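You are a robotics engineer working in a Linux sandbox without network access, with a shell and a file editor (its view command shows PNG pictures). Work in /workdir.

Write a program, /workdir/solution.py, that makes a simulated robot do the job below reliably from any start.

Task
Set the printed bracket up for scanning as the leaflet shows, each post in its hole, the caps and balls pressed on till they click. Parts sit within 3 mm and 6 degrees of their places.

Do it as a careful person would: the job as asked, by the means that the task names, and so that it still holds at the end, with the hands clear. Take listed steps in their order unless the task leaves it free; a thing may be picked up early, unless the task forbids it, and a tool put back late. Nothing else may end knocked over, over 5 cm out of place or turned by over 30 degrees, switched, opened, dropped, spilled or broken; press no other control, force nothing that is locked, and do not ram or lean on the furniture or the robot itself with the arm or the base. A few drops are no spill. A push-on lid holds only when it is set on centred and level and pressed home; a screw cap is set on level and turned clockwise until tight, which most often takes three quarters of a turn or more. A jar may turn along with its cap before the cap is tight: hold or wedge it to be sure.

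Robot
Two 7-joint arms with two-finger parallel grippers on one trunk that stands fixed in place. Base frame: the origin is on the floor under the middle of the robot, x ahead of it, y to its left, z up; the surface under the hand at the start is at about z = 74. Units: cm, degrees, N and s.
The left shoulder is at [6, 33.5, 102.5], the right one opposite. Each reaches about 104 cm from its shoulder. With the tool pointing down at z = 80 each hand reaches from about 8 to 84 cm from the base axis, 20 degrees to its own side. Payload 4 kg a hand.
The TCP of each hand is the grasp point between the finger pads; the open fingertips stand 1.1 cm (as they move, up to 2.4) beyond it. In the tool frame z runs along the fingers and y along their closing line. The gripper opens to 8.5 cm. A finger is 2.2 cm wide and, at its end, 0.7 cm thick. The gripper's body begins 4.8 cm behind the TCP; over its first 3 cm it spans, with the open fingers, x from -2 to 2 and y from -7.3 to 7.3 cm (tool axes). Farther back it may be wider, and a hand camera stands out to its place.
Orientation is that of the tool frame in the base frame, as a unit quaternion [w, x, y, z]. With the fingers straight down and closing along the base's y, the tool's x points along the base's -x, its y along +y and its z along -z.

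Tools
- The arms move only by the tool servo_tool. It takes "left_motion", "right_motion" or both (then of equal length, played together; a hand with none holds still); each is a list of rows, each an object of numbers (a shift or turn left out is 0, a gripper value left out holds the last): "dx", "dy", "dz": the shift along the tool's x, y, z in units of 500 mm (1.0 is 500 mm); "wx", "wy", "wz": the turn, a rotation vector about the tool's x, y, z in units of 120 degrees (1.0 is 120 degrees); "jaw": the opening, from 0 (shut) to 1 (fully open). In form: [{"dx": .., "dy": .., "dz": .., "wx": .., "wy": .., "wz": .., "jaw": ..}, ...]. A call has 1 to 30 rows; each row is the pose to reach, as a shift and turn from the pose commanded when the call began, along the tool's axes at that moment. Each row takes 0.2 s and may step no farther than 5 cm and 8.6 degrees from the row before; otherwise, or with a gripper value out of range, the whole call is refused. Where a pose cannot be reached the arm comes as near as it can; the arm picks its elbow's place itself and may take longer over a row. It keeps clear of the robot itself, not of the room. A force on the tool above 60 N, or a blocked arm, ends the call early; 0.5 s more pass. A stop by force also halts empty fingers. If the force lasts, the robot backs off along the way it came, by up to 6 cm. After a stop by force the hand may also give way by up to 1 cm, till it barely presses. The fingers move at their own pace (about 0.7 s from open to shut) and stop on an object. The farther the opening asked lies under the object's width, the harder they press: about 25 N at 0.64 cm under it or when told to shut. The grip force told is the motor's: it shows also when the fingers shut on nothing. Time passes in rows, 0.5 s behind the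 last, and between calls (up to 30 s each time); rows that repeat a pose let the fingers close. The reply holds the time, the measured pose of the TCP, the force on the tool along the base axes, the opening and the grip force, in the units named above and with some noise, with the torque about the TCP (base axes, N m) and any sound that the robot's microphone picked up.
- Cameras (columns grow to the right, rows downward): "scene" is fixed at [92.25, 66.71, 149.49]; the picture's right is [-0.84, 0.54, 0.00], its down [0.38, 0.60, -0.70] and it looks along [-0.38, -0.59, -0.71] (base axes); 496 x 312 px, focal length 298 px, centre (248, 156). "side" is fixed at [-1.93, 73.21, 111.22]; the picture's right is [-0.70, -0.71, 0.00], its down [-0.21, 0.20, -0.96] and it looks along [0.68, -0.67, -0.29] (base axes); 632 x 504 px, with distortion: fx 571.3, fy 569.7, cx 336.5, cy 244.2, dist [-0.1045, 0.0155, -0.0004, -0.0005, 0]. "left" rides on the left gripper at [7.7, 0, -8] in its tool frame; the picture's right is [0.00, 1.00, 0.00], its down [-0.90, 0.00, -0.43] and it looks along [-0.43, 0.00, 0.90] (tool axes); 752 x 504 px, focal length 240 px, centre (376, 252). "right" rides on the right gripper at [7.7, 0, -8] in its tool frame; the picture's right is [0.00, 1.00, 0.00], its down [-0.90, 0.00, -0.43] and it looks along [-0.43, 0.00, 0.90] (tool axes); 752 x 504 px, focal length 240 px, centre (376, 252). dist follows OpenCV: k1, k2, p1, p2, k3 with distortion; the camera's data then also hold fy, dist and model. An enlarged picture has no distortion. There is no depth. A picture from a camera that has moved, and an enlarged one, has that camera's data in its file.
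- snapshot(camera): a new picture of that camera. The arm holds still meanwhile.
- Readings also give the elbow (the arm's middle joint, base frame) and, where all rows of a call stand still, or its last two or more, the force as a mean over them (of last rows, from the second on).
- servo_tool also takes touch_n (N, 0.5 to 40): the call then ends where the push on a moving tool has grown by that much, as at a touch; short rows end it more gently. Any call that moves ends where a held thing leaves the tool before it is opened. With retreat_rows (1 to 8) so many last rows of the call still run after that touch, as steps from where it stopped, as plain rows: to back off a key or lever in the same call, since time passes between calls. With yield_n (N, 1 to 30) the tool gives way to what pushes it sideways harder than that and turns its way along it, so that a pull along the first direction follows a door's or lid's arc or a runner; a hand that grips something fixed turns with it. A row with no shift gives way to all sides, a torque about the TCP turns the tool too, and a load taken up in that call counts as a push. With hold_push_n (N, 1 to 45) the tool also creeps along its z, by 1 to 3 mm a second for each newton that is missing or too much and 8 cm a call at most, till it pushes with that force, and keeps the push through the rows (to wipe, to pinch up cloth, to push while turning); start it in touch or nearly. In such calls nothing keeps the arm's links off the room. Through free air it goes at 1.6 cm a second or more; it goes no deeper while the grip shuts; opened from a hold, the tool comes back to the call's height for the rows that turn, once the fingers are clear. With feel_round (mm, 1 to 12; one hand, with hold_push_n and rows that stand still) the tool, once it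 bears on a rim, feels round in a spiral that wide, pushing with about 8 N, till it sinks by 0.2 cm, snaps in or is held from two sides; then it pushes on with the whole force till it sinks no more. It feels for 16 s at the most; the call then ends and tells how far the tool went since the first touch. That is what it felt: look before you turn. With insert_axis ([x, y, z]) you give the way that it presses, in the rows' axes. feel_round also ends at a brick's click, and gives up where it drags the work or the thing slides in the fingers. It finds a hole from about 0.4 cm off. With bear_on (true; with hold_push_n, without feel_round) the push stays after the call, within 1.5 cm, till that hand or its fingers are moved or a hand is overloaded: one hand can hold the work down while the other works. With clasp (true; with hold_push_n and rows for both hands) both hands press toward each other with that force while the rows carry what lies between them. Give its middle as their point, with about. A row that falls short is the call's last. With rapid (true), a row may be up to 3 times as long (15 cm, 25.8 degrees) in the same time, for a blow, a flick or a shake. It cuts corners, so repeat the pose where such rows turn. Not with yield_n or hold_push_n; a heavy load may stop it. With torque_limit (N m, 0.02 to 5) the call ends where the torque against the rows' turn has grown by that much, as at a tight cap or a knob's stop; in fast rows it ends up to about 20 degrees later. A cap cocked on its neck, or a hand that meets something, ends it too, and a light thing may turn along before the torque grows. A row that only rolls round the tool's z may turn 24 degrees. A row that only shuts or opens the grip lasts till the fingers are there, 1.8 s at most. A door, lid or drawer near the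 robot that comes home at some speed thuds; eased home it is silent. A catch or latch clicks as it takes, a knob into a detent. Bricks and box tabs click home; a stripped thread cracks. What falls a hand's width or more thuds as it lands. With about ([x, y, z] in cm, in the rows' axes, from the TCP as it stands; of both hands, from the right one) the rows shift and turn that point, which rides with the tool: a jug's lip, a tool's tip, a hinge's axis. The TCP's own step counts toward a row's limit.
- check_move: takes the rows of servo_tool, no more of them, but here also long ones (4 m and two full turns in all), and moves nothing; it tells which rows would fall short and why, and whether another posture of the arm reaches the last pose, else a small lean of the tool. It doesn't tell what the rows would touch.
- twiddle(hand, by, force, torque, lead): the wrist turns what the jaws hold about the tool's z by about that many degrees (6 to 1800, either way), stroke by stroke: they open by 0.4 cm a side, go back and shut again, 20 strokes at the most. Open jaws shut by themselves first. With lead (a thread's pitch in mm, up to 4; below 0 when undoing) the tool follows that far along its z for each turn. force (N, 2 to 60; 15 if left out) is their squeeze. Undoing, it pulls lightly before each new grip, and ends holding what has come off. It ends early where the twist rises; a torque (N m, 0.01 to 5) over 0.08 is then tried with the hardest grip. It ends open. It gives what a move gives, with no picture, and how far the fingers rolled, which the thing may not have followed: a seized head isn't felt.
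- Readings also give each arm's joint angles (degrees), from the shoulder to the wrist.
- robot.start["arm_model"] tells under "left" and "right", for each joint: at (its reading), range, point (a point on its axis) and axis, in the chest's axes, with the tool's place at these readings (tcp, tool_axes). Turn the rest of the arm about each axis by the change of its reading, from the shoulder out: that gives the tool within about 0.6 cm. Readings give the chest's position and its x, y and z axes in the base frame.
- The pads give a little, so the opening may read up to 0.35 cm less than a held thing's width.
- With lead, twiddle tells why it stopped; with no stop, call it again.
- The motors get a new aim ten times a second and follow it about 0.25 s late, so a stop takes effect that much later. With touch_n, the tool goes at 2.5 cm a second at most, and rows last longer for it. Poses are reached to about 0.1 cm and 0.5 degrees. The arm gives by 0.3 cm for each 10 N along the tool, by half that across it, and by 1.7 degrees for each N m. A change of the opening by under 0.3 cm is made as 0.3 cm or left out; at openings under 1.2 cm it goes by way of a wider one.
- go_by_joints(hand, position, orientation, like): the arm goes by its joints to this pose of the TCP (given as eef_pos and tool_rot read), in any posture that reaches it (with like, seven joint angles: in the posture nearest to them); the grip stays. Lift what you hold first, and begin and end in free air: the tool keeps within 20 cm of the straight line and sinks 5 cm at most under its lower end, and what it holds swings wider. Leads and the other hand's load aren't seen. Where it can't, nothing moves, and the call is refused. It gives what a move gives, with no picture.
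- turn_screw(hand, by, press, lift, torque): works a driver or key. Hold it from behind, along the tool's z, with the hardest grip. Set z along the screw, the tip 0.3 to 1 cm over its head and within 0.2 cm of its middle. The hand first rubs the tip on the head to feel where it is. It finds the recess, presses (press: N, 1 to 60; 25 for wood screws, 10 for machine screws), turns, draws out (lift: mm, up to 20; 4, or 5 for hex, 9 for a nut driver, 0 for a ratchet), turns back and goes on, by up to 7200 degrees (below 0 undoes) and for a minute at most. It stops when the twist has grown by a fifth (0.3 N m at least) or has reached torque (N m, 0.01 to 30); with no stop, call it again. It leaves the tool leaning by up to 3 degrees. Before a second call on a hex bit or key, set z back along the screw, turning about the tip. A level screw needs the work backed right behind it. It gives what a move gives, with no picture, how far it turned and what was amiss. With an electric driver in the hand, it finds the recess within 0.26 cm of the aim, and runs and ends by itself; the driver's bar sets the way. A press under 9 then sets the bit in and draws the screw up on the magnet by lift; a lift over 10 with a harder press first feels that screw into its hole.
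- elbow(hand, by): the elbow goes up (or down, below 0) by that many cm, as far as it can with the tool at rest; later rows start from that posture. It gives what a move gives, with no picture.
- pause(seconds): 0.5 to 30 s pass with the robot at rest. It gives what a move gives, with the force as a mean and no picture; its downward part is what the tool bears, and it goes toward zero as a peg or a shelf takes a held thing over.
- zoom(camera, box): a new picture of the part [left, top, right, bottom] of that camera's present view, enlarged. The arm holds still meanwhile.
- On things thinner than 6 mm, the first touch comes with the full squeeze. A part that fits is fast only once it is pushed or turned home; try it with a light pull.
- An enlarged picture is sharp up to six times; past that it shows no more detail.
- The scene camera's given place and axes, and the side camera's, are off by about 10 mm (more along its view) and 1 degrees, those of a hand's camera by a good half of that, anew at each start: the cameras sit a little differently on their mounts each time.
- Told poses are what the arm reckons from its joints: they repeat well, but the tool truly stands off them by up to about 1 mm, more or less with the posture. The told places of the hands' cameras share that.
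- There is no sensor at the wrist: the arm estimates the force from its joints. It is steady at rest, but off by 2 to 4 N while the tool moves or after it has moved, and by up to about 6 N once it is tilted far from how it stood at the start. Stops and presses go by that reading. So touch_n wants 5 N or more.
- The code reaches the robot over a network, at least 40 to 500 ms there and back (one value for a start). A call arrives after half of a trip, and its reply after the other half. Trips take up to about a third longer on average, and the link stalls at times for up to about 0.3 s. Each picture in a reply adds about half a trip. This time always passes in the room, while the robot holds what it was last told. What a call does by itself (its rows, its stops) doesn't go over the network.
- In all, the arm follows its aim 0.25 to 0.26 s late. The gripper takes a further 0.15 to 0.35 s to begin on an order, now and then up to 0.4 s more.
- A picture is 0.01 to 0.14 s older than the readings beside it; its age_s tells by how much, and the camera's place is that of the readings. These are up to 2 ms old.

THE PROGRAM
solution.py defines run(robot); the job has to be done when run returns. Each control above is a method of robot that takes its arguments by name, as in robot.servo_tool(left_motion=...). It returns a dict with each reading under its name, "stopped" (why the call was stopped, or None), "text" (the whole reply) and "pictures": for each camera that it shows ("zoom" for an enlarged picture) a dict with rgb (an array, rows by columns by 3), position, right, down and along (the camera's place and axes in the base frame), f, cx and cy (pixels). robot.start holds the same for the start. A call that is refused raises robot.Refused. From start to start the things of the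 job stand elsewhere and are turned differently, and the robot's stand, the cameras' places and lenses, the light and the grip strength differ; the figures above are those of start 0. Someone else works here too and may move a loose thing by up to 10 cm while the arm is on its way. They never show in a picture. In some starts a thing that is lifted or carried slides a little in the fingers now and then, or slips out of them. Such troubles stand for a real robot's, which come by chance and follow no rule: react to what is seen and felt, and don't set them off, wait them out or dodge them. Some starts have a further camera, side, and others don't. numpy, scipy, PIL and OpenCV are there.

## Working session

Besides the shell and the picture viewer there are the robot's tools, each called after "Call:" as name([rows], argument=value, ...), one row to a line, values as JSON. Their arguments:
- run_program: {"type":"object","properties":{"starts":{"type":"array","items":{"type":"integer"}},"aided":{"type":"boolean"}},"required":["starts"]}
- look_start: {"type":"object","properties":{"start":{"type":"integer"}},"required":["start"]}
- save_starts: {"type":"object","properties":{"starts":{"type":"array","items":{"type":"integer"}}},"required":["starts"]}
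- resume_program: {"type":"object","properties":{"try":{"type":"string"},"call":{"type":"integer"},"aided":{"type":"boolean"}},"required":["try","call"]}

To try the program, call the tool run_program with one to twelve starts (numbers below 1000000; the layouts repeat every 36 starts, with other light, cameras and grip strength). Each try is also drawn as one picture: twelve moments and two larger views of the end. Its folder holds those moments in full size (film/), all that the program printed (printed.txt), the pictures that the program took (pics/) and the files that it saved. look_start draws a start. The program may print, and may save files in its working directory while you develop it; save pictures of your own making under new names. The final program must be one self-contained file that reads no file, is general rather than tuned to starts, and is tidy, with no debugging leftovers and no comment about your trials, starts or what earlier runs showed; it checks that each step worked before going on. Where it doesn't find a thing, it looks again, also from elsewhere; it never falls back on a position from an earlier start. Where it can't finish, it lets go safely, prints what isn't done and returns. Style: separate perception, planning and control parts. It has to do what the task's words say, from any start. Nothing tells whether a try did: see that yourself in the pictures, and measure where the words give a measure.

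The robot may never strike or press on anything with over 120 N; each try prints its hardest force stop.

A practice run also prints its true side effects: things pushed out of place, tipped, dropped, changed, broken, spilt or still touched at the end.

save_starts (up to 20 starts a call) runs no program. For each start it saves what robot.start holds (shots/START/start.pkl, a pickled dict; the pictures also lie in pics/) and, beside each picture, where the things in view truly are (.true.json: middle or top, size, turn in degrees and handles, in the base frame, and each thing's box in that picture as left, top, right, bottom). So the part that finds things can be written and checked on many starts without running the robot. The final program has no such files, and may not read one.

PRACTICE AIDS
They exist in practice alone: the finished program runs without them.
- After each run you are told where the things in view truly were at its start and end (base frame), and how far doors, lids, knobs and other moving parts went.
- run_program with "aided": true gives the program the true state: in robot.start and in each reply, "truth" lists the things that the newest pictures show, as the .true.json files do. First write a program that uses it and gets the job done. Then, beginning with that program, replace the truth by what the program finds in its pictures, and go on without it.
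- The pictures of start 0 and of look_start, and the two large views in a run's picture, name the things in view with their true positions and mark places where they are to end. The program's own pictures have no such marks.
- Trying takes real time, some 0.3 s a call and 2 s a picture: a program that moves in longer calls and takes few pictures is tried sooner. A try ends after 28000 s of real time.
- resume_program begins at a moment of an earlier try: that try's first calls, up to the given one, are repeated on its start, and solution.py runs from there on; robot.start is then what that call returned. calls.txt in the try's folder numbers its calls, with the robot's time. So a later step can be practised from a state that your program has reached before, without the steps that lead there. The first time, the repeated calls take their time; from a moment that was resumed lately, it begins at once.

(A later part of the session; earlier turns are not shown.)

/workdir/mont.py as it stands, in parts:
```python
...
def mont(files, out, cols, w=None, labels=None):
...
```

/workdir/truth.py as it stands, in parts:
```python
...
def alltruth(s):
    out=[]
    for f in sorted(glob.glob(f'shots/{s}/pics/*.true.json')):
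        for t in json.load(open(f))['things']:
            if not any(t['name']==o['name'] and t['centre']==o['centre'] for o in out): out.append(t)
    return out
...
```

```bash
cd /workdir; cat src/b_things.py; cat src/c_view.py
```

```text
# =============================================================================
# The things of the job
# =============================================================================

TABLE_Z = 74.0
WORK_AREA = (22.0, 100.0, -68.0, 72.0)
BLOCK_HEIGHT = 1.8
PEG_LENGTH = 1.2
PITCH = 4.2


@dataclass(eq=False)
class Piece:
    """A convex piece of one material."""
    material: str
    corners: np.ndarray

    @cached_property
    def planes(self):
        return np.unique(ConvexHull(self.corners).equations.round(5), axis=0)


@dataclass(eq=False)
class Mark:
    """An outline on a level face; its material lies inside it, or outside if it is a hole."""
    material: str
    outline: np.ndarray
    hole: bool = False


@dataclass(eq=False)
class Kind:
    """A kind of thing. Its z axis is up as it stands in the fixture."""
    name: str
    material: str
    pieces: list
    marks: list = field(default_factory=list)
    heart: tuple = (0, 0, 0)   # a point amid its main material
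    width: float = 0.0         # between the fingers
    grip_span: tuple = (0, 0)  # the heights between which the fingers can hold it
    entry: float = 0.0         # how far it goes down from first meeting its seat
    is_round: bool = True
    clicks: bool = False

    @cached_property
    def corners(self):
        return np.concatenate([piece.corners for piece in self.pieces])

    @cached_property
    def radius(self):
        return np.linalg.norm(self.corners - self.heart, axis=1).max()

    @cached_property
    def skin(self):
        """Points spread over the surface, for telling how near the hand comes."""
        step = np.clip(self.radius / 14, 0.3, 1.2)
        points = []
        for piece in self.pieces:
            low, high = piece.corners.min(0), piece.corners.max(0)
            ticks = [np.linspace(a, b, int((b - a) / step) + 2) for a, b in zip(low, high)]
            grid = np.stack(np.meshgrid(*ticks), -1).reshape(-1, 3)
            depth = (grid @ piece.planes[:, :3].T + piece.planes[:, 3]).max(1)
            points += [grid[(depth < 0.02) & (depth > -0.6 * step)], piece.corners[::3]]
        return np.concatenate(points)


@dataclass(eq=False)
class Thing:
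    kind: Kind
    frame: np.ndarray

    @property
    def centre(self):
        return apply(self.frame, self.kind.heart)


def lathe(material, *profile, centre=(0, 0)):
    return Piece(material, np.concatenate([circle(r, z, centre) for r, z in profile]))


def box(material, low, high):
    return Piece(material, np.array(np.meshgrid(*zip(low, high)), float).reshape(3, -1).T)


def rectangle(x0, x1, y0, y1, z):
    return np.array([(x0, y0, z), (x1, y0, z), (x1, y1, z), (x0, y1, z)], float)


def peg(material):
    return lathe(material, (0.38, 0), (0.5, 0.12), (0.5, PEG_LENGTH))


def stem(name, material, length):
    top = length - 0.8
    return Kind(name, material,
                [peg('steel'), lathe(material, (1.0, 1.2), (1.0, 1.5)), lathe(material, (0.65, 1.5), (0.65, top)),
                 lathe('steel', (0.35, top), (0.35, length - 0.12), (0.23, length))],
                heart=(0, 0, max(2.9, top - 3)), width=1.3, grip_span=(max(1.5, top - 3), top), entry=PEG_LENGTH)


HOLES = np.array([(column * PITCH, row * PITCH, 0) for row in (-1.5, -0.5, 0.5, 1.5) for column in range(-2, 3)])
FEET = [(-PITCH, 0), (PITCH, 0), (0, 2 * PITCH)]
BOSS = (0, 0.7)

PLATE = Kind('hole plate', 'grey', [box('grey', (-11.2, -9.2, -2), (11.2, 9.2, 0))],
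             [Mark('white', circle(0.87, 0, hole)) for hole in HOLES] + [Mark('amber', rectangle(-10, 10, -8.9, -8.1, 0))],
             is_round=False)
REST_POST = Kind('rest post', 'blue',
                 [peg('steel'), lathe('blue', (1.1, 1.2), (1.1, 2.92), (1.02, 3.0)),
                  lathe('steel', (0.4, 3.0), (0.4, 4.0), (0.2, 4.2))],
                 heart=(0, 0, 2.1), width=2.2, grip_span=(1.2, 3.0), entry=PEG_LENGTH)
CLAMP_POST = Kind('clamp post', 'amber',
                  [peg('amber'), lathe('amber', (0.9, 1.2), (0.9, 3.76), (0.86, 3.8)),
                   lathe('amber', (0.4, 3.8), (0.4, 5.75), (0.25, 5.9))],
                  heart=(0, 0, 2.5), width=1.8, grip_span=(1.2, 3.8), entry=PEG_LENGTH)
BRACKET = Kind('bracket', 'amber',
               [Piece('amber', np.concatenate([circle(1.15, z, end) for z in (0, 0.8) for end in (BOSS, foot)]))
                for foot in FEET] + [lathe('amber', (1.9, 0), (1.9, 3.25), (1.75, 3.4), centre=BOSS)],
               [Mark('any', circle(0.45, 0.8, foot), hole=True) for foot in FEET],
               heart=(*BOSS, 2.1), width=3.8, grip_span=(1.2, 3.4), entry=1.2, is_round=False)
STRAP = Kind('strap', 'red', [box('red', (-5.6, -1, 0), (5.6, 1, 1))],
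             [Mark('any', circle(0.54, 1, (x, 0)), hole=True) for x in (-PITCH, PITCH)],
             heart=(0, 0, 0.5), width=2.0, grip_span=(0, 1), entry=2.1, is_round=False)
CAP = Kind('cap', 'dark', [lathe('dark', (1.1, 0), (1.1, 1.35), (0.88, 1.6))],
           heart=(0, 0, 0.8), width=2.2, grip_span=(0, 1.35), entry=1.1, clicks=True)
DRUM = Kind('target drum', 'dark', [peg('steel'), lathe('dark', (1.5, 1.2), (1.5, 3.7), (1.4, 3.8))],
            [Mark('white', circle(0.9, 3.8)), Mark('white', circle(0.35, 3.8), hole=True)],
            heart=(0, 0, 2.5), width=3.0, grip_span=(1.2, 3.7), entry=PEG_LENGTH)
SHORT_STEM = stem('short stem', 'green', 5.1)
LONG_STEM = stem('long stem', 'dark', 9.3)
BALL = Kind('ball', 'white',
            [lathe('steel', (0.9, 0), (0.9, 1.1)),
             lathe('white', *[(1.404 * np.sin(a), 2.2 - 1.404 * np.cos(a)) for a in np.linspace(0.7, 3.1, 16)])],
            heart=(0, 0, 2.2), width=2.8, grip_span=(1.2, 3.2), entry=0.8, clicks=True)


# =============================================================================
# Perception
# =============================================================================

def ramp(value, zero, one):
    return np.clip((value - zero) / (one - zero), 0, 1)


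def sample(image, pixels):
    """Bilinear look-up at an array of (column, row) places."""
    grid = np.ascontiguousarray(pixels, np.float32).reshape(len(pixels), -1, 2)
    values = cv2.remap(image, grid, None, cv2.INTER_LINEAR, borderMode=cv2.BORDER_REPLICATE)
    return values.reshape(pixels.shape[:-1] + image.shape[2:])


def told_frame(picture):
    axes = np.stack([picture['right'], picture['down'], picture['along']], 1)
    return pose(picture['position'], Rotation.from_matrix(axes).as_matrix())


class View:
    """A hand camera's picture with the camera's pose and the hand that shows in it."""

    def __init__(self, picture, correction, table_colour, hand=()):
        self.rgb = np.asarray(picture['rgb'], np.float32)
        self.told = told_frame(picture)
        self.frame = self.told @ correction
        self.focal = picture['f']
        self.middle = np.array([picture['cx'], picture['cy']]) - 0.5
        self.size = np.array(self.rgb.shape[1::-1])
        self.table_colour = table_colour
        self.hand = list(hand)
        self._maps = {}

    @property
    def eye(self):
        return self.frame[:3, 3]

    def project(self, points):
        local = (points - self.eye) @ self.frame[:3, :3]
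        return local[..., :2] / np.maximum(local[..., 2:], 0.3) * self.focal + self.middle

    def contains(self, pixels, border=3):
        return np.all((pixels > border) & (pixels < self.size - 1 - border), axis=-1)

    def scale(self, point):
        """Pixels to a cm at that point."""
        return self.focal / max((point - self.eye) @ self.frame[:3, 2], 1.0)

    @cached_property
    def smooth(self):
        return cv2.GaussianBlur(self.rgb, (0, 0), 0.8)

    @cached_property
    def tints(self):
        """Lightness, redness and blueness as logarithms, each against the bare table nearby."""
        log = np.log((self.smooth + 6) / (self.table_colour + 6)).astype(np.float32)
        light, red, blue = log[..., 1], log[..., 0] - log[..., 1], log[..., 2] - log[..., 1]
        bare = ((np.abs(red) < 0.05) & (np.abs(blue) < 0.07) & (light > -0.8)).astype(np.float32)
        total, weight = (cv2.GaussianBlur(cv2.resize(a, (47, 32), interpolation=cv2.INTER_AREA), (0, 0), 3)
                         for a in (light * bare, bare))
        return light - cv2.resize(total / (weight + 0.05), tuple(map(int, self.size))), red, blue

    def likeness(self, material):
        """How much each pixel looks like the material, from 0 to 1."""
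        if material not in self._maps:
            light, red, blue = self.tints
            cool = blue - red
            plain = ramp(cool, 0.6, 0.45) * ramp(np.abs(red), 0.35, 0.22) * ramp(blue, -0.3, -0.15)
            rules = {
                'blue': lambda: ramp(cool, 0.45, 0.75) * ramp(blue, 0.1, 0.3),
                'green': lambda: ramp(red, -0.22, -0.45) * ramp(blue, 0.15, 0.0),
                'red': lambda: ramp(red, 0.3, 0.55) * ramp(blue, -0.5, -0.25),
                'amber': lambda: ramp(blue, -0.17, -0.4) * ramp(red, -0.12, -0.02),
                'dark': lambda: ramp(light - cool, -0.6, -0.95) * plain,
                'white': lambda: ramp(cool + 0.3 * light, 0.08, 0.2) * ramp(light, -0.25, 0.0) * plain,
                'steel': lambda: ramp(cool, 0.05, 0.14) * ramp(light, -0.85, -0.55) * plain,
                'grey': lambda: ramp(cool, 0.1, 0.22) * plain,
                'table': lambda: ramp(np.abs(cool), 0.16, 0.09) * ramp(np.abs(red), 0.12, 0.07) * ramp(light, -1.1, -0.8),
                'any': lambda: np.zeros_like(light),
            }
            self._maps[material] = rules[material]().astype(np.float32)
        return self._maps[material]

    def cover(self, things, grow=0):
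        """The mask of what these things take up in the picture."""
        mask = np.zeros(self.size[::-1], np.uint8)
        for thing in things:
            for piece in thing.kind.pieces:
                pixels = np.clip(self.project(apply(thing.frame, piece.corners)), -9999, 9999)
                cv2.fillConvexPoly(mask, cv2.convexHull(np.round(pixels).astype(np.int32)), 1)
        return cv2.dilate(mask, np.ones((2 * grow + 1,) * 2, np.uint8)).astype(np.float32)


@dataclass
class Edges:
    """Points on a thing's outlines as one view shows them; the normals point away from their material."""
    points: np.ndarray
    normals: np.ndarray
    materials: np.ndarray

    def __getitem__(self, keep):
        return Edges(self.points[keep], self.normals[keep], self.materials[keep])


def first_hit(piece, frame, eye, targets):
    """Where the rays from the eye enter the piece, as a share of the way to their targets."""
    local = inverse(frame)
    origin = apply(local, eye)
    slope = (apply(local, targets) - origin) @ piece.planes[:, :3].T
    slope[np.abs(slope) < 1e-9] = 1e-9
    cross = -(piece.planes[:, :3] @ origin + piece.planes[:, 3]) / slope
    enter = np.where(slope < 0, cross, 0).max(1)
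    leave = np.where(slope > 0, cross, np.inf).min(1)
    return np.where(enter < leave, enter, np.inf)


def trace(loop, pixels, spacing):
    """Evenly spaced points along a closed outline, and the outward normals in the picture."""
    run = np.roll(pixels, -1, 0) - pixels
    length = np.maximum(np.linalg.norm(run, axis=1), 1e-6)
    ends = np.cumsum(length)
    count = int(np.clip(ends[-1] / spacing, 8, 160))
    along = (np.arange(count) + 0.5) * ends[-1] / count
    i = np.searchsorted(ends, along)
    share = (1 - (ends[i] - along) / length[i])[:, None]
    sense = np.sign(np.sum(pixels[:, 0] * run[:, 1] - pixels[:, 1] * run[:, 0]))
    return loop[i] * (1 - share) + np.roll(loop, -1, 0)[i] * share, sense * unit(run[i])[:, ::-1] * [1, -1]


def visible_edges(thing, view, blockers=(), spacing=4.0):
    """The outlines of a thing that neither it nor the blockers hide, in its own frame."""
    kind, frame = thing.kind, thing.frame
    parts = []
    for index, piece in enumerate(kind.pieces):
        pixels = view.project(apply(frame, piece.corners))
        hull = cv2.convexHull(pixels.astype(np.float32), returnPoints=False)[:, 0]
        parts.append((*trace(piece.corners[hull], pixels[hull], spacing), piece.material, index))
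    for mark in kind.marks:
        if apply(inverse(frame), view.eye)[2] > mark.outline[0, 2] + 1.5:
            points, normals = trace(mark.outline, view.project(apply(frame, mark.outline)), spacing)
            parts.append((points, -normals if mark.hole else normals, mark.material, -1))
    counts = [len(part[0]) for part in parts]
    edges = Edges(np.concatenate([part[0] for part in parts]), np.concatenate([part[1] for part in parts]),
                  np.repeat([part[2] for part in parts], counts))
    owner = np.repeat([part[3] for part in parts], counts)
    world = apply(frame, edges.points)
    beside = world + 0.04 * edges.normals @ view.frame[:3, :2].T
    in_front = 1 - 0.15 / np.linalg.norm(world - view.eye, axis=1)
    keep = view.contains(view.project(world)) & ((world - view.eye) @ view.frame[:3, 2] > 2)
    for index, piece in enumerate(kind.pieces):
        if len(parts) > 1:
            hit = first_hit(piece, frame, view.eye, beside)
            same = (edges.materials == piece.material) & (owner >= 0)
            keep &= (owner == index) | ~((hit < in_front) | (same & np.isfinite(hit)))
    for other in blockers:
        sight = unit(other.centre - view.eye)
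        near = keep & (np.linalg.norm(np.cross(unit(world - view.eye), sight), axis=1)
                       * np.linalg.norm(other.centre - view.eye) < other.kind.radius + 0.2)
        for piece in other.kind.pieces if near.any() else ():
            keep[near] &= first_hit(piece, other.frame, view.eye, beside[near]) > in_front[near]
    return edges[keep]


def contrast(view, edges, pixels, offset):
    """How much more each edge's material shows inside it than outside; pixels may have leading axes."""
    out = np.zeros(pixels.shape[:-1], np.float32)
    for material in np.unique(edges.materials):
        of = edges.materials == material
        likeness, step = view.likeness(material), offset * edges.normals[of]
        out[..., of] = sample(likeness, pixels[..., of, :] - step) - sample(likeness, pixels[..., of, :] + step)
    return out


def match_edges(view, edges, frame, reach):
    """For each edge point, the place across it where the picture changes as it should, and a weight."""
    pixels = view.project(apply(frame, edges.points))
    steps = np.arange(-reach - 2, reach + 2.01, 0.5)
    line = pixels[None] + steps[:, None, None] * edges.normals
    colour = sample(view.smooth, line)
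    change = np.zeros(line.shape[:2])
    change[1:-1] = np.linalg.norm(colour[2:] - colour[:-2], axis=2)
    fitting = np.maximum(contrast(view, edges, line, 2.5), np.where(np.isin(edges.materials, ('any', 'steel')), 0.4, 0.05))
    merit = np.sqrt(change) * fitting * np.exp(-0.5 * (steps[:, None] / (1.2 * reach)) ** 2)
    best, each = merit[4:-4].argmax(0) + 4, np.arange(len(pixels))
    window = best + np.arange(-2, 3)[:, None]
    best = window[change[window, each].argmax(0), each]
    left, peak, right = (change[best + k, each] for k in (-2, 0, 2))
    bend = 2 * peak - left - right
    shift = steps[best] + np.clip(0.5 * (right - left) / np.maximum(bend, 1e-3), -1, 1)
    weight = ramp(peak, 3, 12) * ramp(fitting[best, each], 0, 0.5) * (bend > 0)
    return np.sum(pixels * edges.normals, axis=1) + shift, weight


def fit(thing, views, axes, spread, blockers=(), reaches=(7, 4, 2.5, 2)):
    """Move a thing so that its outlines meet the pictures' edges.

    spread: how far it may be off along and about the given axes. Returns the thing and
    the share of its outlines that the pictures bear out.
    """
    anchor = pose(thing.centre, axes)
    local = inverse(anchor) @ thing.frame
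    free = np.flatnonzero(spread)
    basis = np.diag(np.asarray(spread, float))[:, free]
    state, support = np.zeros(len(free)), 0.0

    def place(values):
        return anchor @ nudge(basis @ values) @ local

    for reach in reaches:
        now = Thing(thing.kind, place(state))
        found = []
        for view in views:
            edges = visible_edges(now, view, [*blockers, *view.hand])
            if len(edges.points):
                found.append((view, edges, *match_edges(view, edges, now.frame, reach)))
        if not found:
            return now, 0.0
        weight = np.concatenate([item[3] for item in found])

        def misses(values):
            frame = place(values)
            return np.concatenate([np.sum(v.project(apply(frame, e.points)) * e.normals, axis=1) - goal
                                   for v, e, goal, _ in found])

        miss = misses(state)
        slopes = np.stack([(misses(state + 0.01 * step) - miss) / 0.01 for step in np.eye(len(free))], 1)
        change = np.zeros(len(free))
        for tolerance in np.array([1, 0.5, 0.3, 0.2, 0.2]) * reach:
            trust = 0.5 * weight / (1 + ((miss + slopes @ change) / tolerance) ** 2) ** 2
            change = -np.linalg.solve(slopes.T @ (trust[:, None] * slopes) + np.eye(len(free)),
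                                      slopes.T @ (trust * miss) + state)
        state = state + change
        counted = np.where(np.isin(np.concatenate([item[1].materials for item in found]), ('any', 'steel')), 0.3, 1.0)
        support = np.sum(counted * (weight > 0.3) * (np.abs(miss + slopes @ change) < 1.3)) / (counted.sum() + 5)
    return Thing(thing.kind, place(state)), support
```

```bash
cd /workdir; cat kin.py arm0.py e3.py dbg.py m4.py truth.py mont.py
```

```text
class Kinematics:
    """One arm's joints, solved with the third joint (the elbow's swing) held still."""

    def __init__(self, model, chest):
        self.at = np.array(model['at'], float)
        self.limits = np.array(model['range'], float)
        self.points = apply(chest, model['point'])
        self.axes = unit(np.array(model['axis']) @ chest[:3, :3].T)
        self.tool = chest @ pose(model['tcp'], Rotation.from_matrix(np.array(model['tool_axes']).T).as_matrix())
        self.shoulder = self.points[1]
        self.wrist_in_tool = apply(inverse(self.tool), self.points[5])
        roll, bend = turn(self.axes[4], -self.at[4]), turn(self.axes[5], -self.at[5])
        self.straight_wrist = roll @ bend @ turn(self.axes[6], -self.at[6]) @ self.tool[:3, :3]
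        hinge = roll @ self.axes[5]
        self.wrist_basis = np.stack([np.cross(hinge, self.axes[4]), hinge, self.axes[4]], 1)
        self.last_sign = np.sign(roll @ bend @ self.axes[6] @ self.axes[4])

    def _upper_arm(self, q):
        frame = pose(np.zeros((len(q), 3)))
        points, axes = [], []
        for j in range(4):
            points.append(frame[:, :3, :3] @ self.points[j] + frame[:, :3, 3])
            axes.append(frame[:, :3, :3] @ self.axes[j])
            r = turn(self.axes[j], q[:, j] - self.at[j])
            frame = frame @ pose(self.points[j] - r @ self.points[j], r)
        wrist = frame[:, :3, :3] @ self.points[5] + frame[:, :3, 3]
        return frame[:, :3, :3], wrist, points, axes

    def solve(self, tools, swing_angle):
        """Joint angles for an array of tool poses, and each one's margin to the limits in degrees."""
        tools = np.reshape(tools, (-1, 4, 4))
        goal = tools[:, :3, :3] @ self.wrist_in_tool + tools[:, :3, 3]
        q = np.tile([0.0, 45.0, swing_angle, 60.0, 0, 0, 0], (len(goal), 1))
        for _ in range(14):
            rotation, wrist, points, axes = self._upper_arm(q)
            jacobian = np.stack([np.cross(axes[j], wrist - points[j]) for j in (0, 1, 3)], 2)
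            transposed = np.swapaxes(jacobian, 1, 2)
            step = np.linalg.solve(transposed @ jacobian + np.eye(3), transposed @ (goal - wrist)[..., None])[..., 0]
            q[:, [0, 1, 3]] += np.clip(np.degrees(step), -25, 25)
            q[:, 3] = np.maximum(q[:, 3], self.limits[3, 0])
        rotation, wrist, _, _ = self._upper_arm(q)
        m = np.swapaxes(rotation, 1, 2) @ tools[:, :3, :3] @ self.straight_wrist.T
        m = self.wrist_basis.T @ m @ self.wrist_basis
        q[:, 4] = np.degrees(np.arctan2(m[:, 1, 2], m[:, 0, 2]))
        q[:, 5] = np.degrees(np.arccos(np.clip(m[:, 2, 2], -1, 1)))
        q[:, 6] = self.last_sign * np.degrees(np.arctan2(m[:, 2, 1], -m[:, 2, 0]))
        margin = np.minimum(q - self.limits[:, 0], self.limits[:, 1] - q).min(1)
        margin = np.minimum(margin, q[:, 5] - 10)
        return q, np.where(np.linalg.norm(goal - wrist, axis=1) < 0.2, margin, -99.0)
import pickle,time
np.set_printoptions(precision=2,suppress=True,linewidth=200)
def q2R(q): return Rotation.from_quat([q[1],q[2],q[3],q[0]]).as_matrix()
def blend(a,b,extra=0,step=4.,astep=7.5):
    ya,yb=heading(a[:3,1]),heading(b[:3,1])
    dy=wrap(yb-ya)+extra
    Sa,Sb=turn(Z,-ya)@a[:3,:3],turn(Z,-yb)@b[:3,:3]
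    w=to_rotvec(Sa.T@Sb)
    n=int(max(1,np.ceil(np.linalg.norm(b[:3,3]-a[:3,3])/step),np.ceil((abs(dy)+np.linalg.norm(w))/astep)))
    s=np.arange(1,n+1)/n
    return pose(a[:3,3]+s[:,None]*(b[:3,3]-a[:3,3]),turn(Z,ya+dy*s)@Sa@from_rotvec(s[:,None]*w))
class Arm:
    def __init__(s,robot,h):
        s.r=robot;s.h=h;s.last=robot.start
        s.K=Kinematics(robot.start['arm_model'][h],pose(robot.start['chest position'],np.array(robot.start['chest axes']).T))
    @property
    def T(s): return pose(s.last[s.h+'_eef_pos'],q2R(s.last[s.h+'_tool_rot']))
    @property
    def q(s): return np.array(s.last[s.h+'_joint angles'])
    def play(s,P,jaw=None,**kw):
        P=list(P)
        while P:
            c,P=P[:30],P[30:];I=inverse(s.T);rows=[]
            for T in c:
                D=I@T;r=dict(zip(('dx','dy','dz','wx','wy','wz'),map(float,[*D[:3,3]/50,*to_rotvec(D[:3,:3])/120])))
                if jaw is not None:r['jaw']=jaw
                rows.append(r)
            s.last=s.r.servo_tool(**{s.h+'_motion':rows},**kw)
            if s.last['stopped']:break
        return s.last
    def go(s,T,jaw=None,hold=1,step=4.,**kw):
        best=None
        for e in (0,-360,360):
            P=blend(s.T,T,e,step);q,m=s.K.solve(P,s.q[2])
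            j=np.abs(np.diff(np.r_[s.q[6],q[:,6]])).max()
            sc=min(m.min(),5)-(100 if j>60 else 0)-len(P)*.01
            if best is None or sc>best[0]:best=sc,P,q
        if best[0]<0: print('bad path',best[0]);return None
        r=s.play(list(best[1])+[T]*hold,jaw,**kw)
        s.pred=best[2][-1]
        return r
def proj(pic,P):
    d=np.array(P,float)-pic['position'];z=d@pic['along']
    return np.stack([d@pic['right']/z*pic['f']+pic['cx'],d@pic['down']/z*pic['f']+pic['cy']],-1)
def jgo(A,T):
    best=None
    for j3 in (-60,-45,-30,-15,0,15,30,45,60):
        q,m=A.K.solve(T,j3);sc=min(m[0],25)-abs(j3)*.1
        if best is None or sc>best[0]:best=sc,q[0],m[0]
    if best[2]<3: print('unreachable',T[:3,3],best);return None
    x,y,z,w=Rotation.from_matrix(T[:3,:3]).as_quat()
    t0=A.last['t'];q0=A.q;w0=time.time()
    try: A.last=A.r.go_by_joints(hand=A.h,position=T[:3,3].tolist(),orientation=[w,x,y,z],like=best[1].tolist())
    except A.r.Refused as e: print('refused',e);return None
    print('  jgo',A.last['stopped'],'dt',round(A.last['t']-t0,1),'real',round(time.time()-w0,1),'maxdq',np.abs(A.q-q0).max().round(),'dq',A.q-best[1],'err',(A.T-T)[:3,3],to_rotvec(T[:3,:3].T@A.T[:3,:3]))
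    A.pred=best[1]
    return A.last
def run(robot):
    L=Arm(robot,'left');R=Arm(robot,'right')
    log=[]
    DC={'left':[-0.289,-0.525,1.239],'right':[-0.107,-0.68,1.06]}
    def shot(A,P,size,tag):
        T=A.T;c=apply(T,[7.68,0,-7.94]);ax=T[:3,:3]@np.array([[0,1,0],[-.9032,0,-.4292],[-.4292,0,.9032]]).T
        c=c+ax@DC[A.h]
        u,v=proj(dict(position=c,right=ax[:,0],down=ax[:,1],along=ax[:,2],f=240.4,cx=376,cy=252),P);s=max(42,size/np.linalg.norm(P-c)*240)
        u=np.clip(u,20,730);v=np.clip(v,20,480)
        z=robot.zoom(camera=A.h,box=[float(max(0,u-1.5*s)),float(max(0,v-s)),float(min(752,u+1.5*s)),float(min(504,v+s))])
        p=z['pictures']['zoom']
        print('   mount',apply(inverse(T),p['position']),T[:3,:3].T@p['along']*100)
        log.append((tag,A.h,A.last,p))
    def view(A,P,yaw,pitch,dist,size,tag,off=25):
        Rt=tool_axes(yaw,pitch);P=np.array(P,float)
        dirn=Rt@np.array([-np.sin(np.radians(off)),0,np.cos(np.radians(off))])
        T=pose(P-dirn*dist-Rt@np.array([7.7,0,-8]),Rt)
        if np.linalg.norm(T[:2,3]-A.T[:2,3])>3:
            A.go(shifted(A.T,Z*max(0,94-A.T[2,3])))
        if jgo(A,shifted(T,Z*max(0,94-T[2,3]))) is None: return
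        r=A.go(T,hold=2)
        if r is None: return
        print(tag,A.h,yaw,pitch,'err',(A.T-T)[:3,3],A.q,A.pred-A.q,r['stopped'],T[:3,3])
        shot(A,P,size,tag)
    jgo(R,pose([40,-40,102],tool_axes(0)))
    for tag,P in (('rest',[43.1,19.5,76.1]),('clamp',[39.9,6.3,77]),('cap',[59.1,45.1,74.8])):
        view(L,P,30,0,17,3,tag,0)
        view(L,P,30,35,22,3.5,tag,35)
    P=[86.6,34.3,75.7]
    view(L,P,180,-50,24,7.5,'bracket',40)
    view(L,P,0,35,28,7.5,'bracket',30)
    view(L,P,180,-30,20,7.5,'bracket',45)
    L.go(shifted(L.T,Z*5));jgo(L,pose([50,35,100],tool_axes(0)))
    for tag,P,yaw in (('drum',[47.4,-45.3,75.9],-60),('ball',[48.2,-26,75.3],-60)):
        view(R,P,yaw,0,20,3,tag,0)
        view(R,P,yaw,35,24,3.5,tag,35)
    view(R,[65.9,-31.2,76.5],-60,0,22,3.5,'short',0)
    view(R,[65.9,-31.2,76.5],-90,35,24,3.5,'short',35)
    view(R,[56.8,-29,79],0,35,28,7,'long',35)
    view(R,[56.3,-24.4,83],0,35,22,3,'long',35)
    view(R,[56.8,-30,76],0,0,26,7,'long',0)
    view(R,[69.8,-22.2,75],-60,0,22,6,'strap',0)
    # gripper seen from the other hand
    R.go(shifted(R.T,Z*5));jgo(R,pose([55,-12,96],tool_axes(-90)))
    jgo(L,pose([55,10,104],tool_axes(-90,60)));print(R.last['text'])
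    for yaw in (-90,0):
        jgo(R,pose([55,-12,96],tool_axes(yaw)))
        for jaw in ((1,.5,.25,0) if yaw==-90 else (.25,)):
            R.go(R.T,jaw=jaw,hold=6)
            shot(L,np.array([55,-12,101.]),12,'grip')
            log.append(('other','right',R.last,None))
    pickle.dump(log,open('log.pkl','wb'))
    jgo(R,pose([36,-35,94],tool_axes(0)))
    # touch the table
    for jaw in (0,.25,.5,1):
        R.go(pose([36,-35,90],tool_axes(0)),jaw=jaw)
        R.go(pose([36,-35,77.6],tool_axes(0)),jaw=jaw)
        r=R.go(pose([36,-35,74],tool_axes(0)),step=.15,touch_n=6)
        print(jaw,r['stopped'],r['right_eef_pos'],r['right_ft_force'],r['right_width'])
        r=robot.pause(seconds=1);print('   ',r['right_eef_pos'],r['right_ft_force']);R.last=r
        if jaw==0: print(r['text'])
    R.go(pose([36,-35,90],tool_axes(0)),jaw=jaw)
    pickle.dump(log,open('log.pkl','wb'))
from PIL import Image
from mont import mont
def overlay(view,things,blockers=(),crop=True,k=1):
    im=cv2.resize((255*(view.rgb/255)**.8).astype('u1'),None,fx=k,fy=k,interpolation=cv2.INTER_CUBIC);allp=[]
    for t in things:
        e=visible_edges(t,view,[b for b in [*blockers,*view.hand] if b is not t],spacing=5)
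        if not len(e.points): continue
        px=view.project(apply(t.frame,e.points));g,w=match_edges(view,e,t.frame,2)
        ok=(w>.3)&(np.abs(g-(px*e.normals).sum(1))<1.3);allp.append(px)
        for p,o in zip(px,ok): cv2.circle(im,tuple(np.round(((p+.5)*k-.5)*16).astype(int)),14,(0,255,0) if o else (255,0,255),-1,cv2.LINE_AA,4)
    if crop and allp:
        p=np.concatenate(allp)*k;a=np.maximum(p.min(0)-25,0).astype(int);b=(p.max(0)+25).astype(int);im=im[a[1]:b[1],a[0]:b[0]]
    return Image.fromarray(np.ascontiguousarray(im))
for f in ('src/a_geometry.py','src/b_things.py','src/c_view.py','dbg.py'): exec(open(f).read())
import pickle,time
np.set_printoptions(precision=3,suppress=True,linewidth=200)
log=pickle.load(open('runs/007_start0/log.pkl','rb'))
st=pickle.load(open('shots/0/start.pkl','rb'))
TC={h:np.median(st['pictures'][h]['rgb'][100:290,200:550].reshape(-1,3),0) for h in ('left','right')}
DC={'left':nudge([-0.30,-0.27,-0.12,0.27,0.3,0.1]),'right':nudge([-0.152,-0.33,-0.23,-0.25,-0.06,0.38])}
def V(i): return View(log[i][3],DC[log[i][1]],TC[log[i][1]])
ballR=turn(Z,-151)@turn(X,76)
jobs=[(REST_POST,(0,1),pose([43.1,19.5,74])),(CLAMP_POST,(2,3),pose([39.9,6.3,74])),(CAP,(4,5),pose([59.1,45.1,74])),(DRUM,(9,10),pose([47.4,-45.3,74])),(SHORT_STEM,(13,14),pose([65.9,-31.2,74])),
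 (BRACKET,(6,7,8),pose([86.6,34.3,74],turn(Z,-109.5))@pose([0,-3.85,0])),(STRAP,(17,15),pose([69.8,-22.2,74],turn(Z,125))),(LONG_STEM,(15,16),pose([56.3,-24.4,74.6])),(BALL,(11,12),pose([48.2,-26,75.3],turn(Z,29)@turn(Y,76))@pose([0,0,-1.8]))]
if __name__=='__main__':
  ims=[]
  for k,ii,T in jobs:
    for i in ii:
        v=V(i);t0=time.time();t,s=fit(Thing(k,T),[v],np.eye(3),[.3,.3,.3,0,0,0 if k.is_round and k is not BALL else 3],reaches=(16,12,7,4,2.5,2))
        print(k.name,i,t.frame[:3,3]-T[:3,3],round(s,2),round(time.time()-t0,2));ims.append(overlay(v,[t]))
  ims=[i.resize((int(i.width*min(1,380/max(i.size))),int(i.height*min(1,380/max(i.size))))) for i in ims]
  mont(ims,'v/a.png',5)
import json,glob,pickle,numpy as np
def truth(s):
    return json.load(open(f'shots/{s}/pics/000_right.true.json'))['things']
def alltruth(s):
    out=[]
    for f in sorted(glob.glob(f'shots/{s}/pics/*.true.json')):
        for t in json.load(open(f))['things']:
            if not any(t['name']==o['name'] and t['centre']==o['centre'] for o in out): out.append(t)
    return out
if __name__=='__main__':
  for s in range(36):
    T=alltruth(s)
    d=pickle.load(open(f'shots/{s}/start.pkl','rb'))
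    print(s,len(T),'chest',d['chest position'],'L',d['left_eef_pos'],'R',d['right_eef_pos'], list(d['pictures']))
    if s<8:
      print('   ','; '.join(f"{t['name']} {t['centre']} {t['yaw']:.0f}/{t['tilt']}" for t in T))
import sys
from PIL import Image, ImageDraw
def mont(files, out, cols, w=None, labels=None):
    ims=[Image.open(f).convert('RGB') if isinstance(f,str) else f for f in files]
    if w: ims=[i.resize((w,int(i.height*w/i.width)),Image.LANCZOS) for i in ims]
    W=max(i.width for i in ims);H=max(i.height for i in ims)
    rows=(len(ims)+cols-1)//cols
    M=Image.new('RGB',(W*cols,H*rows))
    for k,i in enumerate(ims):
        M.paste(i,((k%cols)*W,(k//cols)*H))
        ImageDraw.Draw(M).text(((k%cols)*W+3,(k//cols)*H+3),str(labels[k] if labels else (files[k][-28:] if isinstance(files[k],str) else k)),fill=(255,0,0))
    M.save(out)
if __name__=='__main__':
    mont(sys.argv[4:],sys.argv[1],int(sys.argv[2]),int(sys.argv[3]) or None)
```

View /workdir/start0/pics/000_scene.png

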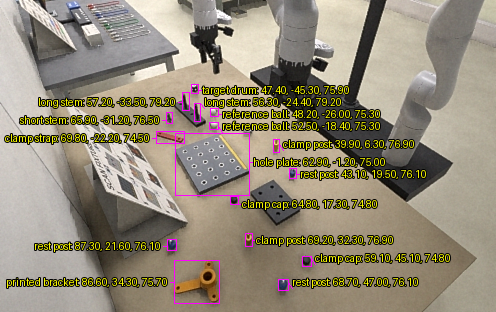

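View /workdir/start0/pics/000_left.png

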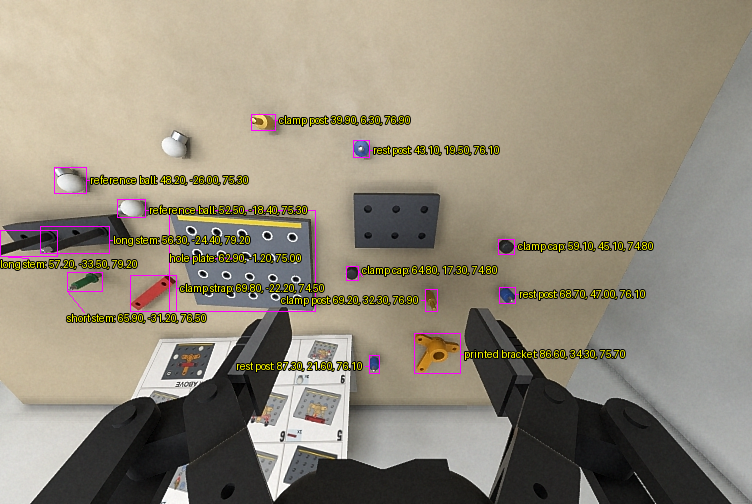

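View /workdir/start0/pics/000_right.png

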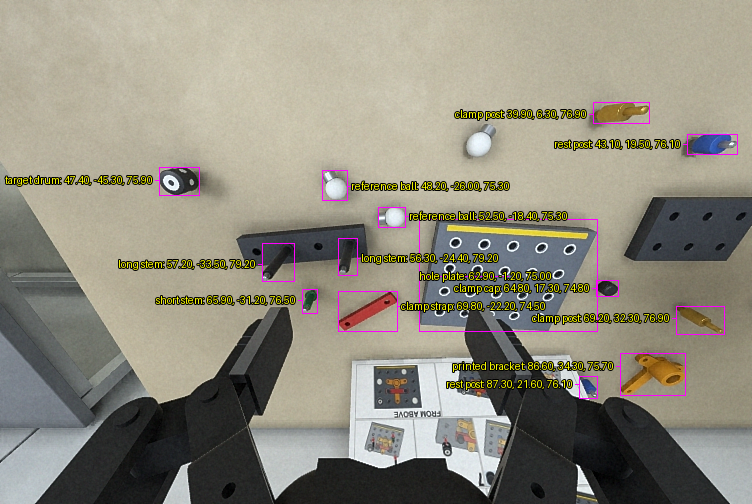

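```bash
cd /workdir; cat c1.py; cat c2.py; cat m1.py; python -c "
from truth import *
for t in alltruth(0): print(t)
"; ls runs/007_start0; cat runs/007_start0/printed.txt | tail -30; ls v
```

```text
import pickle,numpy as np,cv2,sys
from base import *
from scipy.optimize import least_squares
from scipy.ndimage import map_coordinates
log=pickle.load(open('runs/005_start0/log.pkl','rb'))
H=np.array([(x,y,0) for y in (-6,-2,2,6) for x in (-8,-4,0,4,8)],float)
def camT(p):
    T=np.eye(4);M=np.stack([p['right'],p['down'],p['along']],1);U,_,V=np.linalg.svd(M);T[:3,:3]=U@V;T[:3,3]=p['position'];return T
def se3(x):
    T=np.eye(4);T[:3,:3]=Rot.from_rotvec(x[3:6]).as_matrix();T[:3,3]=x[:3];return T
def pr(p,T,P):
    c=(P-T[:3,3])@T[:3,:3];return c[...,:2]/c[...,2:]*p['f']+[p['cx'],p['cy']]
P0=np.eye(4);P0[:3,:3]=Rz(-94);P0[:3,3]=[62.9,-1.2,76]
def tf(T,P): return P@T[:3,:3].T+T[:3,3]
def rings(p,T):
    g=cv2.cvtColor(p['rgb'],cv2.COLOR_RGB2GRAY).astype('f4');out=[]
    for i,h in enumerate(H):
        k=.025;a=np.arange(-90,91)*k
        X,Y=np.meshgrid(a,a);W=tf(P0,np.stack([X+h[0],Y+h[1],0*X],-1));uv=pr(p,T,W)-.5
        patch=cv2.remap(g,uv[...,0].astype('f4'),uv[...,1].astype('f4'),cv2.INTER_CUBIC)
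        b=np.arange(-42,43)*k;r=np.hypot(*np.meshgrid(b,b));t=np.where(r<.5,0,np.where(r<.66,.4,np.where(r<.86,1,.45))).astype('f4')
        m=cv2.matchTemplate(patch,t,cv2.TM_CCOEFF_NORMED);_,s,_,l=cv2.minMaxLoc(m)
        if s<.7: continue
        c=(np.array(l)-48)*k
        for it in range(2):
            th=np.linspace(0,2*np.pi,48,endpoint=False);rr=np.arange(.72,1.05,.01)
            Q=np.stack([c[0]+h[0]+np.outer(np.cos(th),rr),c[1]+h[1]+np.outer(np.sin(th),rr),0*np.outer(th,rr)],-1)
            uv=pr(p,T,tf(P0,Q))-.5
            if uv.min()<1 or uv[...,0].max()>750 or uv[...,1].max()>502: s=0;break
            v=map_coordinates(g,[uv[...,1],uv[...,0]],order=1);d=-np.diff(v,axis=1);d=np.maximum(d-.4*d.max(1,keepdims=True),0)
            e=(d*(rr[1:]-.005)).sum(1)/d.sum(1)
            A=np.stack([np.cos(th),np.sin(th),th*0+1],1);x=np.linalg.lstsq(A,e,rcond=None)[0];c=c+x[:2]
        if s and np.std(e-A@x)<.03: out.append((i,pr(p,T,tf(P0,np.array([c[0]+h[0],c[1]+h[1],0]))),x[2]))
    return out
if __name__=='__main__':
  for hand in ('left','right'):
    obs=[]
    for tag,h,r,z in log:
        if h!=hand: continue
        for p in (r['pictures'][h],z['pictures']['zoom']):
            T=camT(p);o=rings(p,T)
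            obs.append((p,T,H[[a[0] for a in o]],np.array([a[1] for a in o])))
    print('ring r',np.mean([a[2] for a in o]))
    def res(x,ob,split=False):
        D=se3(x[:6]);Pl=P0@se3(x[6:12]);o=[(pr(dict(p,f=p['f']*(1+x[12])),T@D,tf(Pl,h))-uv)*240/p['f'] for p,T,h,uv in ob]
        return o if split else np.concatenate(o).ravel()
    for ob,n in ((obs[::2],'wide'),(obs[1::2],'zoom')):
        s=least_squares(res,np.zeros(13),args=(ob,));x=s.x
        print(hand,n,'cam',x[:3],np.degrees(x[3:6]),'plate',(P0@se3(x[6:12]))[:3,3],np.degrees(x[9:12]),'f',x[12],'rms',np.std(s.fun))
    D=se3(x[:6]);Pl=P0@se3(x[6:12])
    for p,T,h,uv in obs[1::2]:
        s=least_squares(lambda y:(pr(p,T@D,tf(Pl@se3(y),h))-uv).ravel(),np.zeros(6))
        print('   ',len(h),(Pl@se3(s.x))[:3,3]-Pl[:3,3],np.degrees(s.x[3:]),np.std(s.fun).round(3))
import c1
from c1 import *
c1.H*=1.05
for hand in ('left','right'):
    obs=[]
    for tag,h,r,z in log:
        if h!=hand: continue
        p=z['pictures']['zoom'];T=camT(p);o=rings(p,T)
        obs.append((p,T,H[[a[0] for a in o]],np.array([a[1] for a in o])))
    print('ring r',np.mean([a[2] for a in o]))
    def res(x,ob):
        x=np.r_[x,np.zeros(15-len(x))]
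        D=se3(x[:6]);Pl=P0@se3(x[6:12]);o=[(pr(dict(p,f=p['f']*(1+x[14])),T@D,tf(Pl,h*[1+x[12],1+x[13],1]))-uv)*240/p['f'] for p,T,h,uv in ob]
        return np.concatenate(o).ravel()
    for n in (12,14,15):
        s=least_squares(res,np.zeros(n),args=(obs,));x=s.x
        print(hand,n,'cam',x[:3],np.degrees(x[3:6]),'plate',(P0@se3(x[6:12]))[:3,3],np.degrees(x[9:12]),'s',x[12:],'rms',np.std(s.fun))
        if n==12: D=se3(x[:6]);Pl=P0@se3(x[6:12])
    for p,T,h,uv in obs:
        s=least_squares(lambda y:(pr(p,T@D,tf(Pl@se3(y),h))-uv).ravel(),np.zeros(6))
        print('   ',len(h),(Pl@se3(s.x))[:3,3]-Pl[:3,3],np.degrees(s.x[3:]),np.std(s.fun).round(3))
exec(open('src/a_geometry.py').read())
import pickle
from PIL import Image
from mont import mont
log=pickle.load(open('runs/007_start0/log.pkl','rb'))
DC={'left':nudge([-0.30,-0.27,-0.12,0.27,0.3,0.1]),'right':nudge([-0.152,-0.33,-0.23,-0.25,-0.06,0.38])}
def camT(p,h):
    M=np.stack([p['right'],p['down'],p['along']],1);U,_,V=np.linalg.svd(M);return pose(p['position'],U@V)@DC[h]
def pr(p,T,P):
    c=(P-T[:3,3])@T[:3,:3];return c[...,:2]/c[...,2:]*p['f']+[p['cx'],p['cy']]
def rect(p,T,o,a,b,ra,rb,k,grid=1):
    A,B=np.meshgrid(np.arange(ra[0],ra[1],1/k),np.arange(rb[0],rb[1],1/k))
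    uv=pr(p,T,o+A[...,None]*a+B[...,None]*b)-.5
    im=cv2.remap(p['rgb'],uv[...,0].astype('f4'),uv[...,1].astype('f4'),cv2.INTER_CUBIC)
    im=(255*(im/255.)**.6).astype('u1');ov=im.copy()
    for x in np.arange(np.ceil(ra[0]),ra[1],grid):
        cv2.line(ov,(int((x-ra[0])*k),0),(int((x-ra[0])*k),9999),(255,0,0) if x==0 else (0,200,255),1);cv2.putText(im,f'{x:g}',(int((x-ra[0])*k),22),0,.35,(255,0,0))
    for y in np.arange(np.ceil(rb[0]),rb[1],grid):
        cv2.line(ov,(0,int((y-rb[0])*k)),(9999,int((y-rb[0])*k)),(255,0,0) if y==0 else (0,200,255),1);cv2.putText(im,f'{y:g}',(0,int((y-rb[0])*k)),0,.35,(255,0,0))
    return Image.fromarray((im*.6+ov*.4).astype('u1'))
def q2R(q): return Rotation.from_quat([q[1],q[2],q[3],q[0]]).as_matrix()
if __name__=='__main__':
  ims=[]
  for i in (20,22,26):
    p=log[i][3];r=log[i+1][2];T=pose(r['right_eef_pos'],q2R(r['right_tool_rot']))
    ims.append(rect(p,camT(p,'left'),T[:3,3],T[:3,1] if i<26 else T[:3,0],T[:3,2],(-9,9) if i<26 else (-7,11),(-19,4),36))
  mont(ims,'v/a.png',3)
{'name': 'hole plate', 'centre': [62.9, -1.2, 75.0], 'size': [22.4, 18.4, 2.0], 'yaw': -94.0, 'tilt': 0, 'foot_top_z': [74.0, 76.0], 'box': [169, 210, 315, 311]}
{'name': 'rest post', 'centre': [68.7, 47.0, 76.1], 'size': [2.2, 2.2, 4.2], 'yaw': -120.0, 'tilt': 0, 'foot_top_z': [74.0, 78.2], 'box': [499, 287, 515, 303]}
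{'name': 'rest post', 'centre': [87.3, 21.6, 76.1], 'size': [2.2, 2.2, 4.2], 'yaw': -54.0, 'tilt': 0, 'foot_top_z': [74.0, 78.2], 'box': [369, 355, 379, 373]}
{'name': 'rest post', 'centre': [43.1, 19.5, 76.1], 'size': [2.2, 2.2, 4.2], 'yaw': 137.0, 'tilt': 0, 'foot_top_z': [74.0, 78.2], 'box': [353, 140, 369, 157]}
{'name': 'clamp post', 'centre': [39.9, 6.3, 76.9], 'size': [1.8, 1.8, 5.9], 'yaw': 137.0, 'tilt': 0, 'foot_top_z': [74.0, 79.9], 'box': [251, 114, 275, 130]}
{'name': 'clamp post', 'centre': [69.2, 32.3, 76.9], 'size': [1.8, 1.8, 5.9], 'yaw': 14.0, 'tilt': 0, 'foot_top_z': [74.0, 79.9], 'box': [425, 289, 437, 311]}
{'name': 'printed bracket', 'centre': [86.6, 34.3, 75.7], 'size': [10.7, 11.0, 3.4], 'yaw': -109.0, 'tilt': 0, 'foot_top_z': [74.0, 77.4], 'box': [414, 333, 460, 373]}
{'name': 'clamp strap', 'centre': [69.8, -22.2, 74.5], 'size': [11.2, 2.0, 1.0], 'yaw': 125.0, 'tilt': 0, 'foot_top_z': [74.0, 75.0], 'box': [130, 275, 176, 311]}
{'name': 'long stem', 'centre': [56.3, -24.4, 79.2], 'size': [2.0, 2.0, 9.3], 'yaw': -84.0, 'tilt': 0, 'foot_top_z': [74.6, 83.9], 'box': [40, 226, 109, 253]}
{'name': 'long stem', 'centre': [57.2, -33.5, 79.2], 'size': [2.0, 2.0, 9.3], 'yaw': -84.0, 'tilt': 0, 'foot_top_z': [74.6, 83.9], 'box': [0, 230, 57, 256]}
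{'name': 'short stem', 'centre': [65.9, -31.2, 76.5], 'size': [2.0, 2.0, 5.1], 'yaw': -167.0, 'tilt': 0, 'foot_top_z': [74.0, 79.1], 'box': [67, 272, 102, 291]}
{'name': 'target drum', 'centre': [47.4, -45.3, 75.9], 'size': [3.0, 3.0, 3.8], 'yaw': -125.0, 'tilt': 0, 'foot_top_z': [74.0, 77.8]}
{'name': 'clamp cap', 'centre': [64.8, 17.3, 74.8], 'size': [2.2, 2.2, 1.6], 'yaw': -154.0, 'tilt': 0, 'foot_top_z': [74.0, 75.6], 'box': [346, 266, 358, 280]}
{'name': 'clamp cap', 'centre': [59.1, 45.1, 74.8], 'size': [2.2, 2.2, 1.6], 'yaw': -146.0, 'tilt': 0, 'foot_top_z': [74.0, 75.6], 'box': [498, 239, 514, 254]}
{'name': 'reference ball', 'centre': [48.2, -26.0, 75.3], 'size': [2.8, 2.8, 3.6], 'yaw': -151.0, 'tilt': 76, 'foot_top_z': [73.5, 77.1], 'box': [54, 167, 86, 193]}
{'name': 'reference ball', 'centre': [52.5, -18.4, 75.3], 'size': [2.8, 2.8, 3.6], 'yaw': -79.0, 'tilt': 76, 'foot_top_z': [73.5, 77.1], 'box': [117, 199, 145, 217]}
calls.txt
film
film.png
log.pkl
pics
printed.txt
solution.py
  jgo None dt 16.8 real 16.1 maxdq 312.0 dq [ 0.41 -0.02  0.3   0.12 -0.08 -0.16 -0.11] err [ 0.05  0.03 -0.01] [ 0.   -0.11  0.11]
0 stopped in row 11 (right hand): the force on the tool changed by as much as was asked; the commanded pose now lies on the row's line, as far along as the tool got [36.06, -34.96, 76.38] [-1.7, -1.2, 1.0] 0.0
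    [36.06, -34.97, 76.38] [-1.9, -1.6, 0.4]
t: 242.2
left_eef_pos: [55.0, 10.0, 103.99]
left_tool_rot: [0.352, 0.614, 0.612, -0.353]
left_ft_force: [-0.3, -2.3, -1.4]
left_mean force: [-0.25, -2.29, -1.4]
left_ft_torque: [0.04, -0.18, -0.03]
left_width: 8.52
left_grip_force: 0.0
left_joint angles: [-4.5, 33.8, 0.1, 91.0, -62.3, 76.8, -57.2]
left_elbow: [29.32, 35.41, 137.49]
right_eef_pos: [36.06, -34.97, 76.38]
right_tool_rot: [0.003, -0.001, 1.0, 0.002]
right_ft_force: [-1.9, -1.6, 0.4]
right_mean force: [-1.8, -1.58, 0.38]
right_ft_torque: [0.24, -0.13, 0.1]
right_width: 0.0
right_grip_force: 20.2
right_joint angles: [17.9, 35.0, 29.8, 134.8, -51.9, 21.5, -122.8]
right_elbow: [29.41, -26.1, 136.8]
chest position: [0.01, 0.02, 102.48]
chest axes: [[1.0, 0.0, 0.0], [0.0, 1.0, 0.0], [0.0, 0.0, 1.0]]
0.25 stopped in row 11 (right hand): the force on the tool changed by as much as was asked; the commanded pose now lies on the row's line, as far along as the tool got [36.01, -34.97, 76.4] [-0.2, 0.8, -0.2] 2.09
    [36.02, -34.99, 76.4] [-0.3, 0.3, -0.7]
0.5 stopped in row 11 (right hand): the force on the tool changed by as much as was asked; the commanded pose now lies on the row's line, as far along as the tool got [36.0, -35.07, 76.2] [0.6, 0.1, 0.5] 4.27
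    [36.0, -35.07, 76.2] [0.4, 0.1, 0.2]
1 stopped in row 20 (right hand): the force on the tool changed by as much as was asked; the commanded pose now lies on the row's line, as far along as the tool got [35.99, -35.04, 75.05] [0.6, -0.8, 0.7] 8.52
    [36.0, -35.05, 75.05] [0.6, -0.9, 0.0]
a.png
b.png
c.png
```

```bash
cd /workdir; ls runs/*/pics | head -120 | tr '\n' ' '; python - <<'E'
from mont import mont
from PIL import Image
ims=[]
for s in (0,1,2,3):
    for c in ('scene','side'):
        try: ims.append(Image.open(f'shots/{s}/pics/000_{c}.png'))
        except: pass
mont(ims[:6],'v/a.png',3,560)
E
```

```text
runs/003_start0/pics: 000_left.json 000_left.png 000_right.json 000_right.png 000_scene.json 000_scene.png 000_side.json 000_side.png 001_zoom.json 001_zoom.png 002_zoom.json 002_zoom.png 003_zoom.json 003_zoom.png 004_zoom.json 004_zoom.png 005_zoom.json 005_zoom.png 006_zoom.json 006_zoom.png  runs/004_start0/pics: 000_left.json 000_left.png 000_right.json 000_right.png 000_scene.json 000_scene.png 000_side.json 000_side.png 006_left.json 006_left.png 007_zoom.json 007_zoom.png 012_left.json 012_left.png 013_zoom.json 013_zoom.png 017_left.json 017_left.png 019_zoom.json 019_zoom.png 023_left.json 023_left.png 024_zoom.json 024_zoom.png 031_right.json 031_right.png 032_zoom.json 032_zoom.png 037_right.json 037_right.png 038_zoom.json 038_zoom.png 043_right.json 043_right.png 044_zoom.json 044_zoom.png 048_right.json 048_right.png 050_zoom.json 050_zoom.png 052_zoom.json 052_zoom.png 053_zoom.json 053_zoom.png 054_zoom.json 054_zoom.png 055_zoom.json 055_zoom.png 056_zoom.json 056_zoom.png 057_zoom.json 057_zoom.png 059_zoom.json 059_zoom.png 060_zoom.json 060_zoom.png 061_zoom.json 061_zoom.png  runs/005_start0/pics: 000_left.json 000_left.png 000_right.json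 000_right.png 000_scene.json 000_scene.png 000_side.json 000_side.png 005_left.json 005_left.png 006_zoom.json 006_zoom.png 008_left.json 008_left.png 009_zoom.json 009_zoom.png 012_left.json 012_left.png 013_zoom.json 013_zoom.png 015_left.json 015_left.png 016_zoom.json 016_zoom.png 019_left.json 019_left.png 020_zoom.json 020_zoom.png 022_left.json 022_left.png 023_zoom.json 023_zoom.png 026_left.json 026_left.png 027_zoom.json 027_zoom.png 029_left.json 
```

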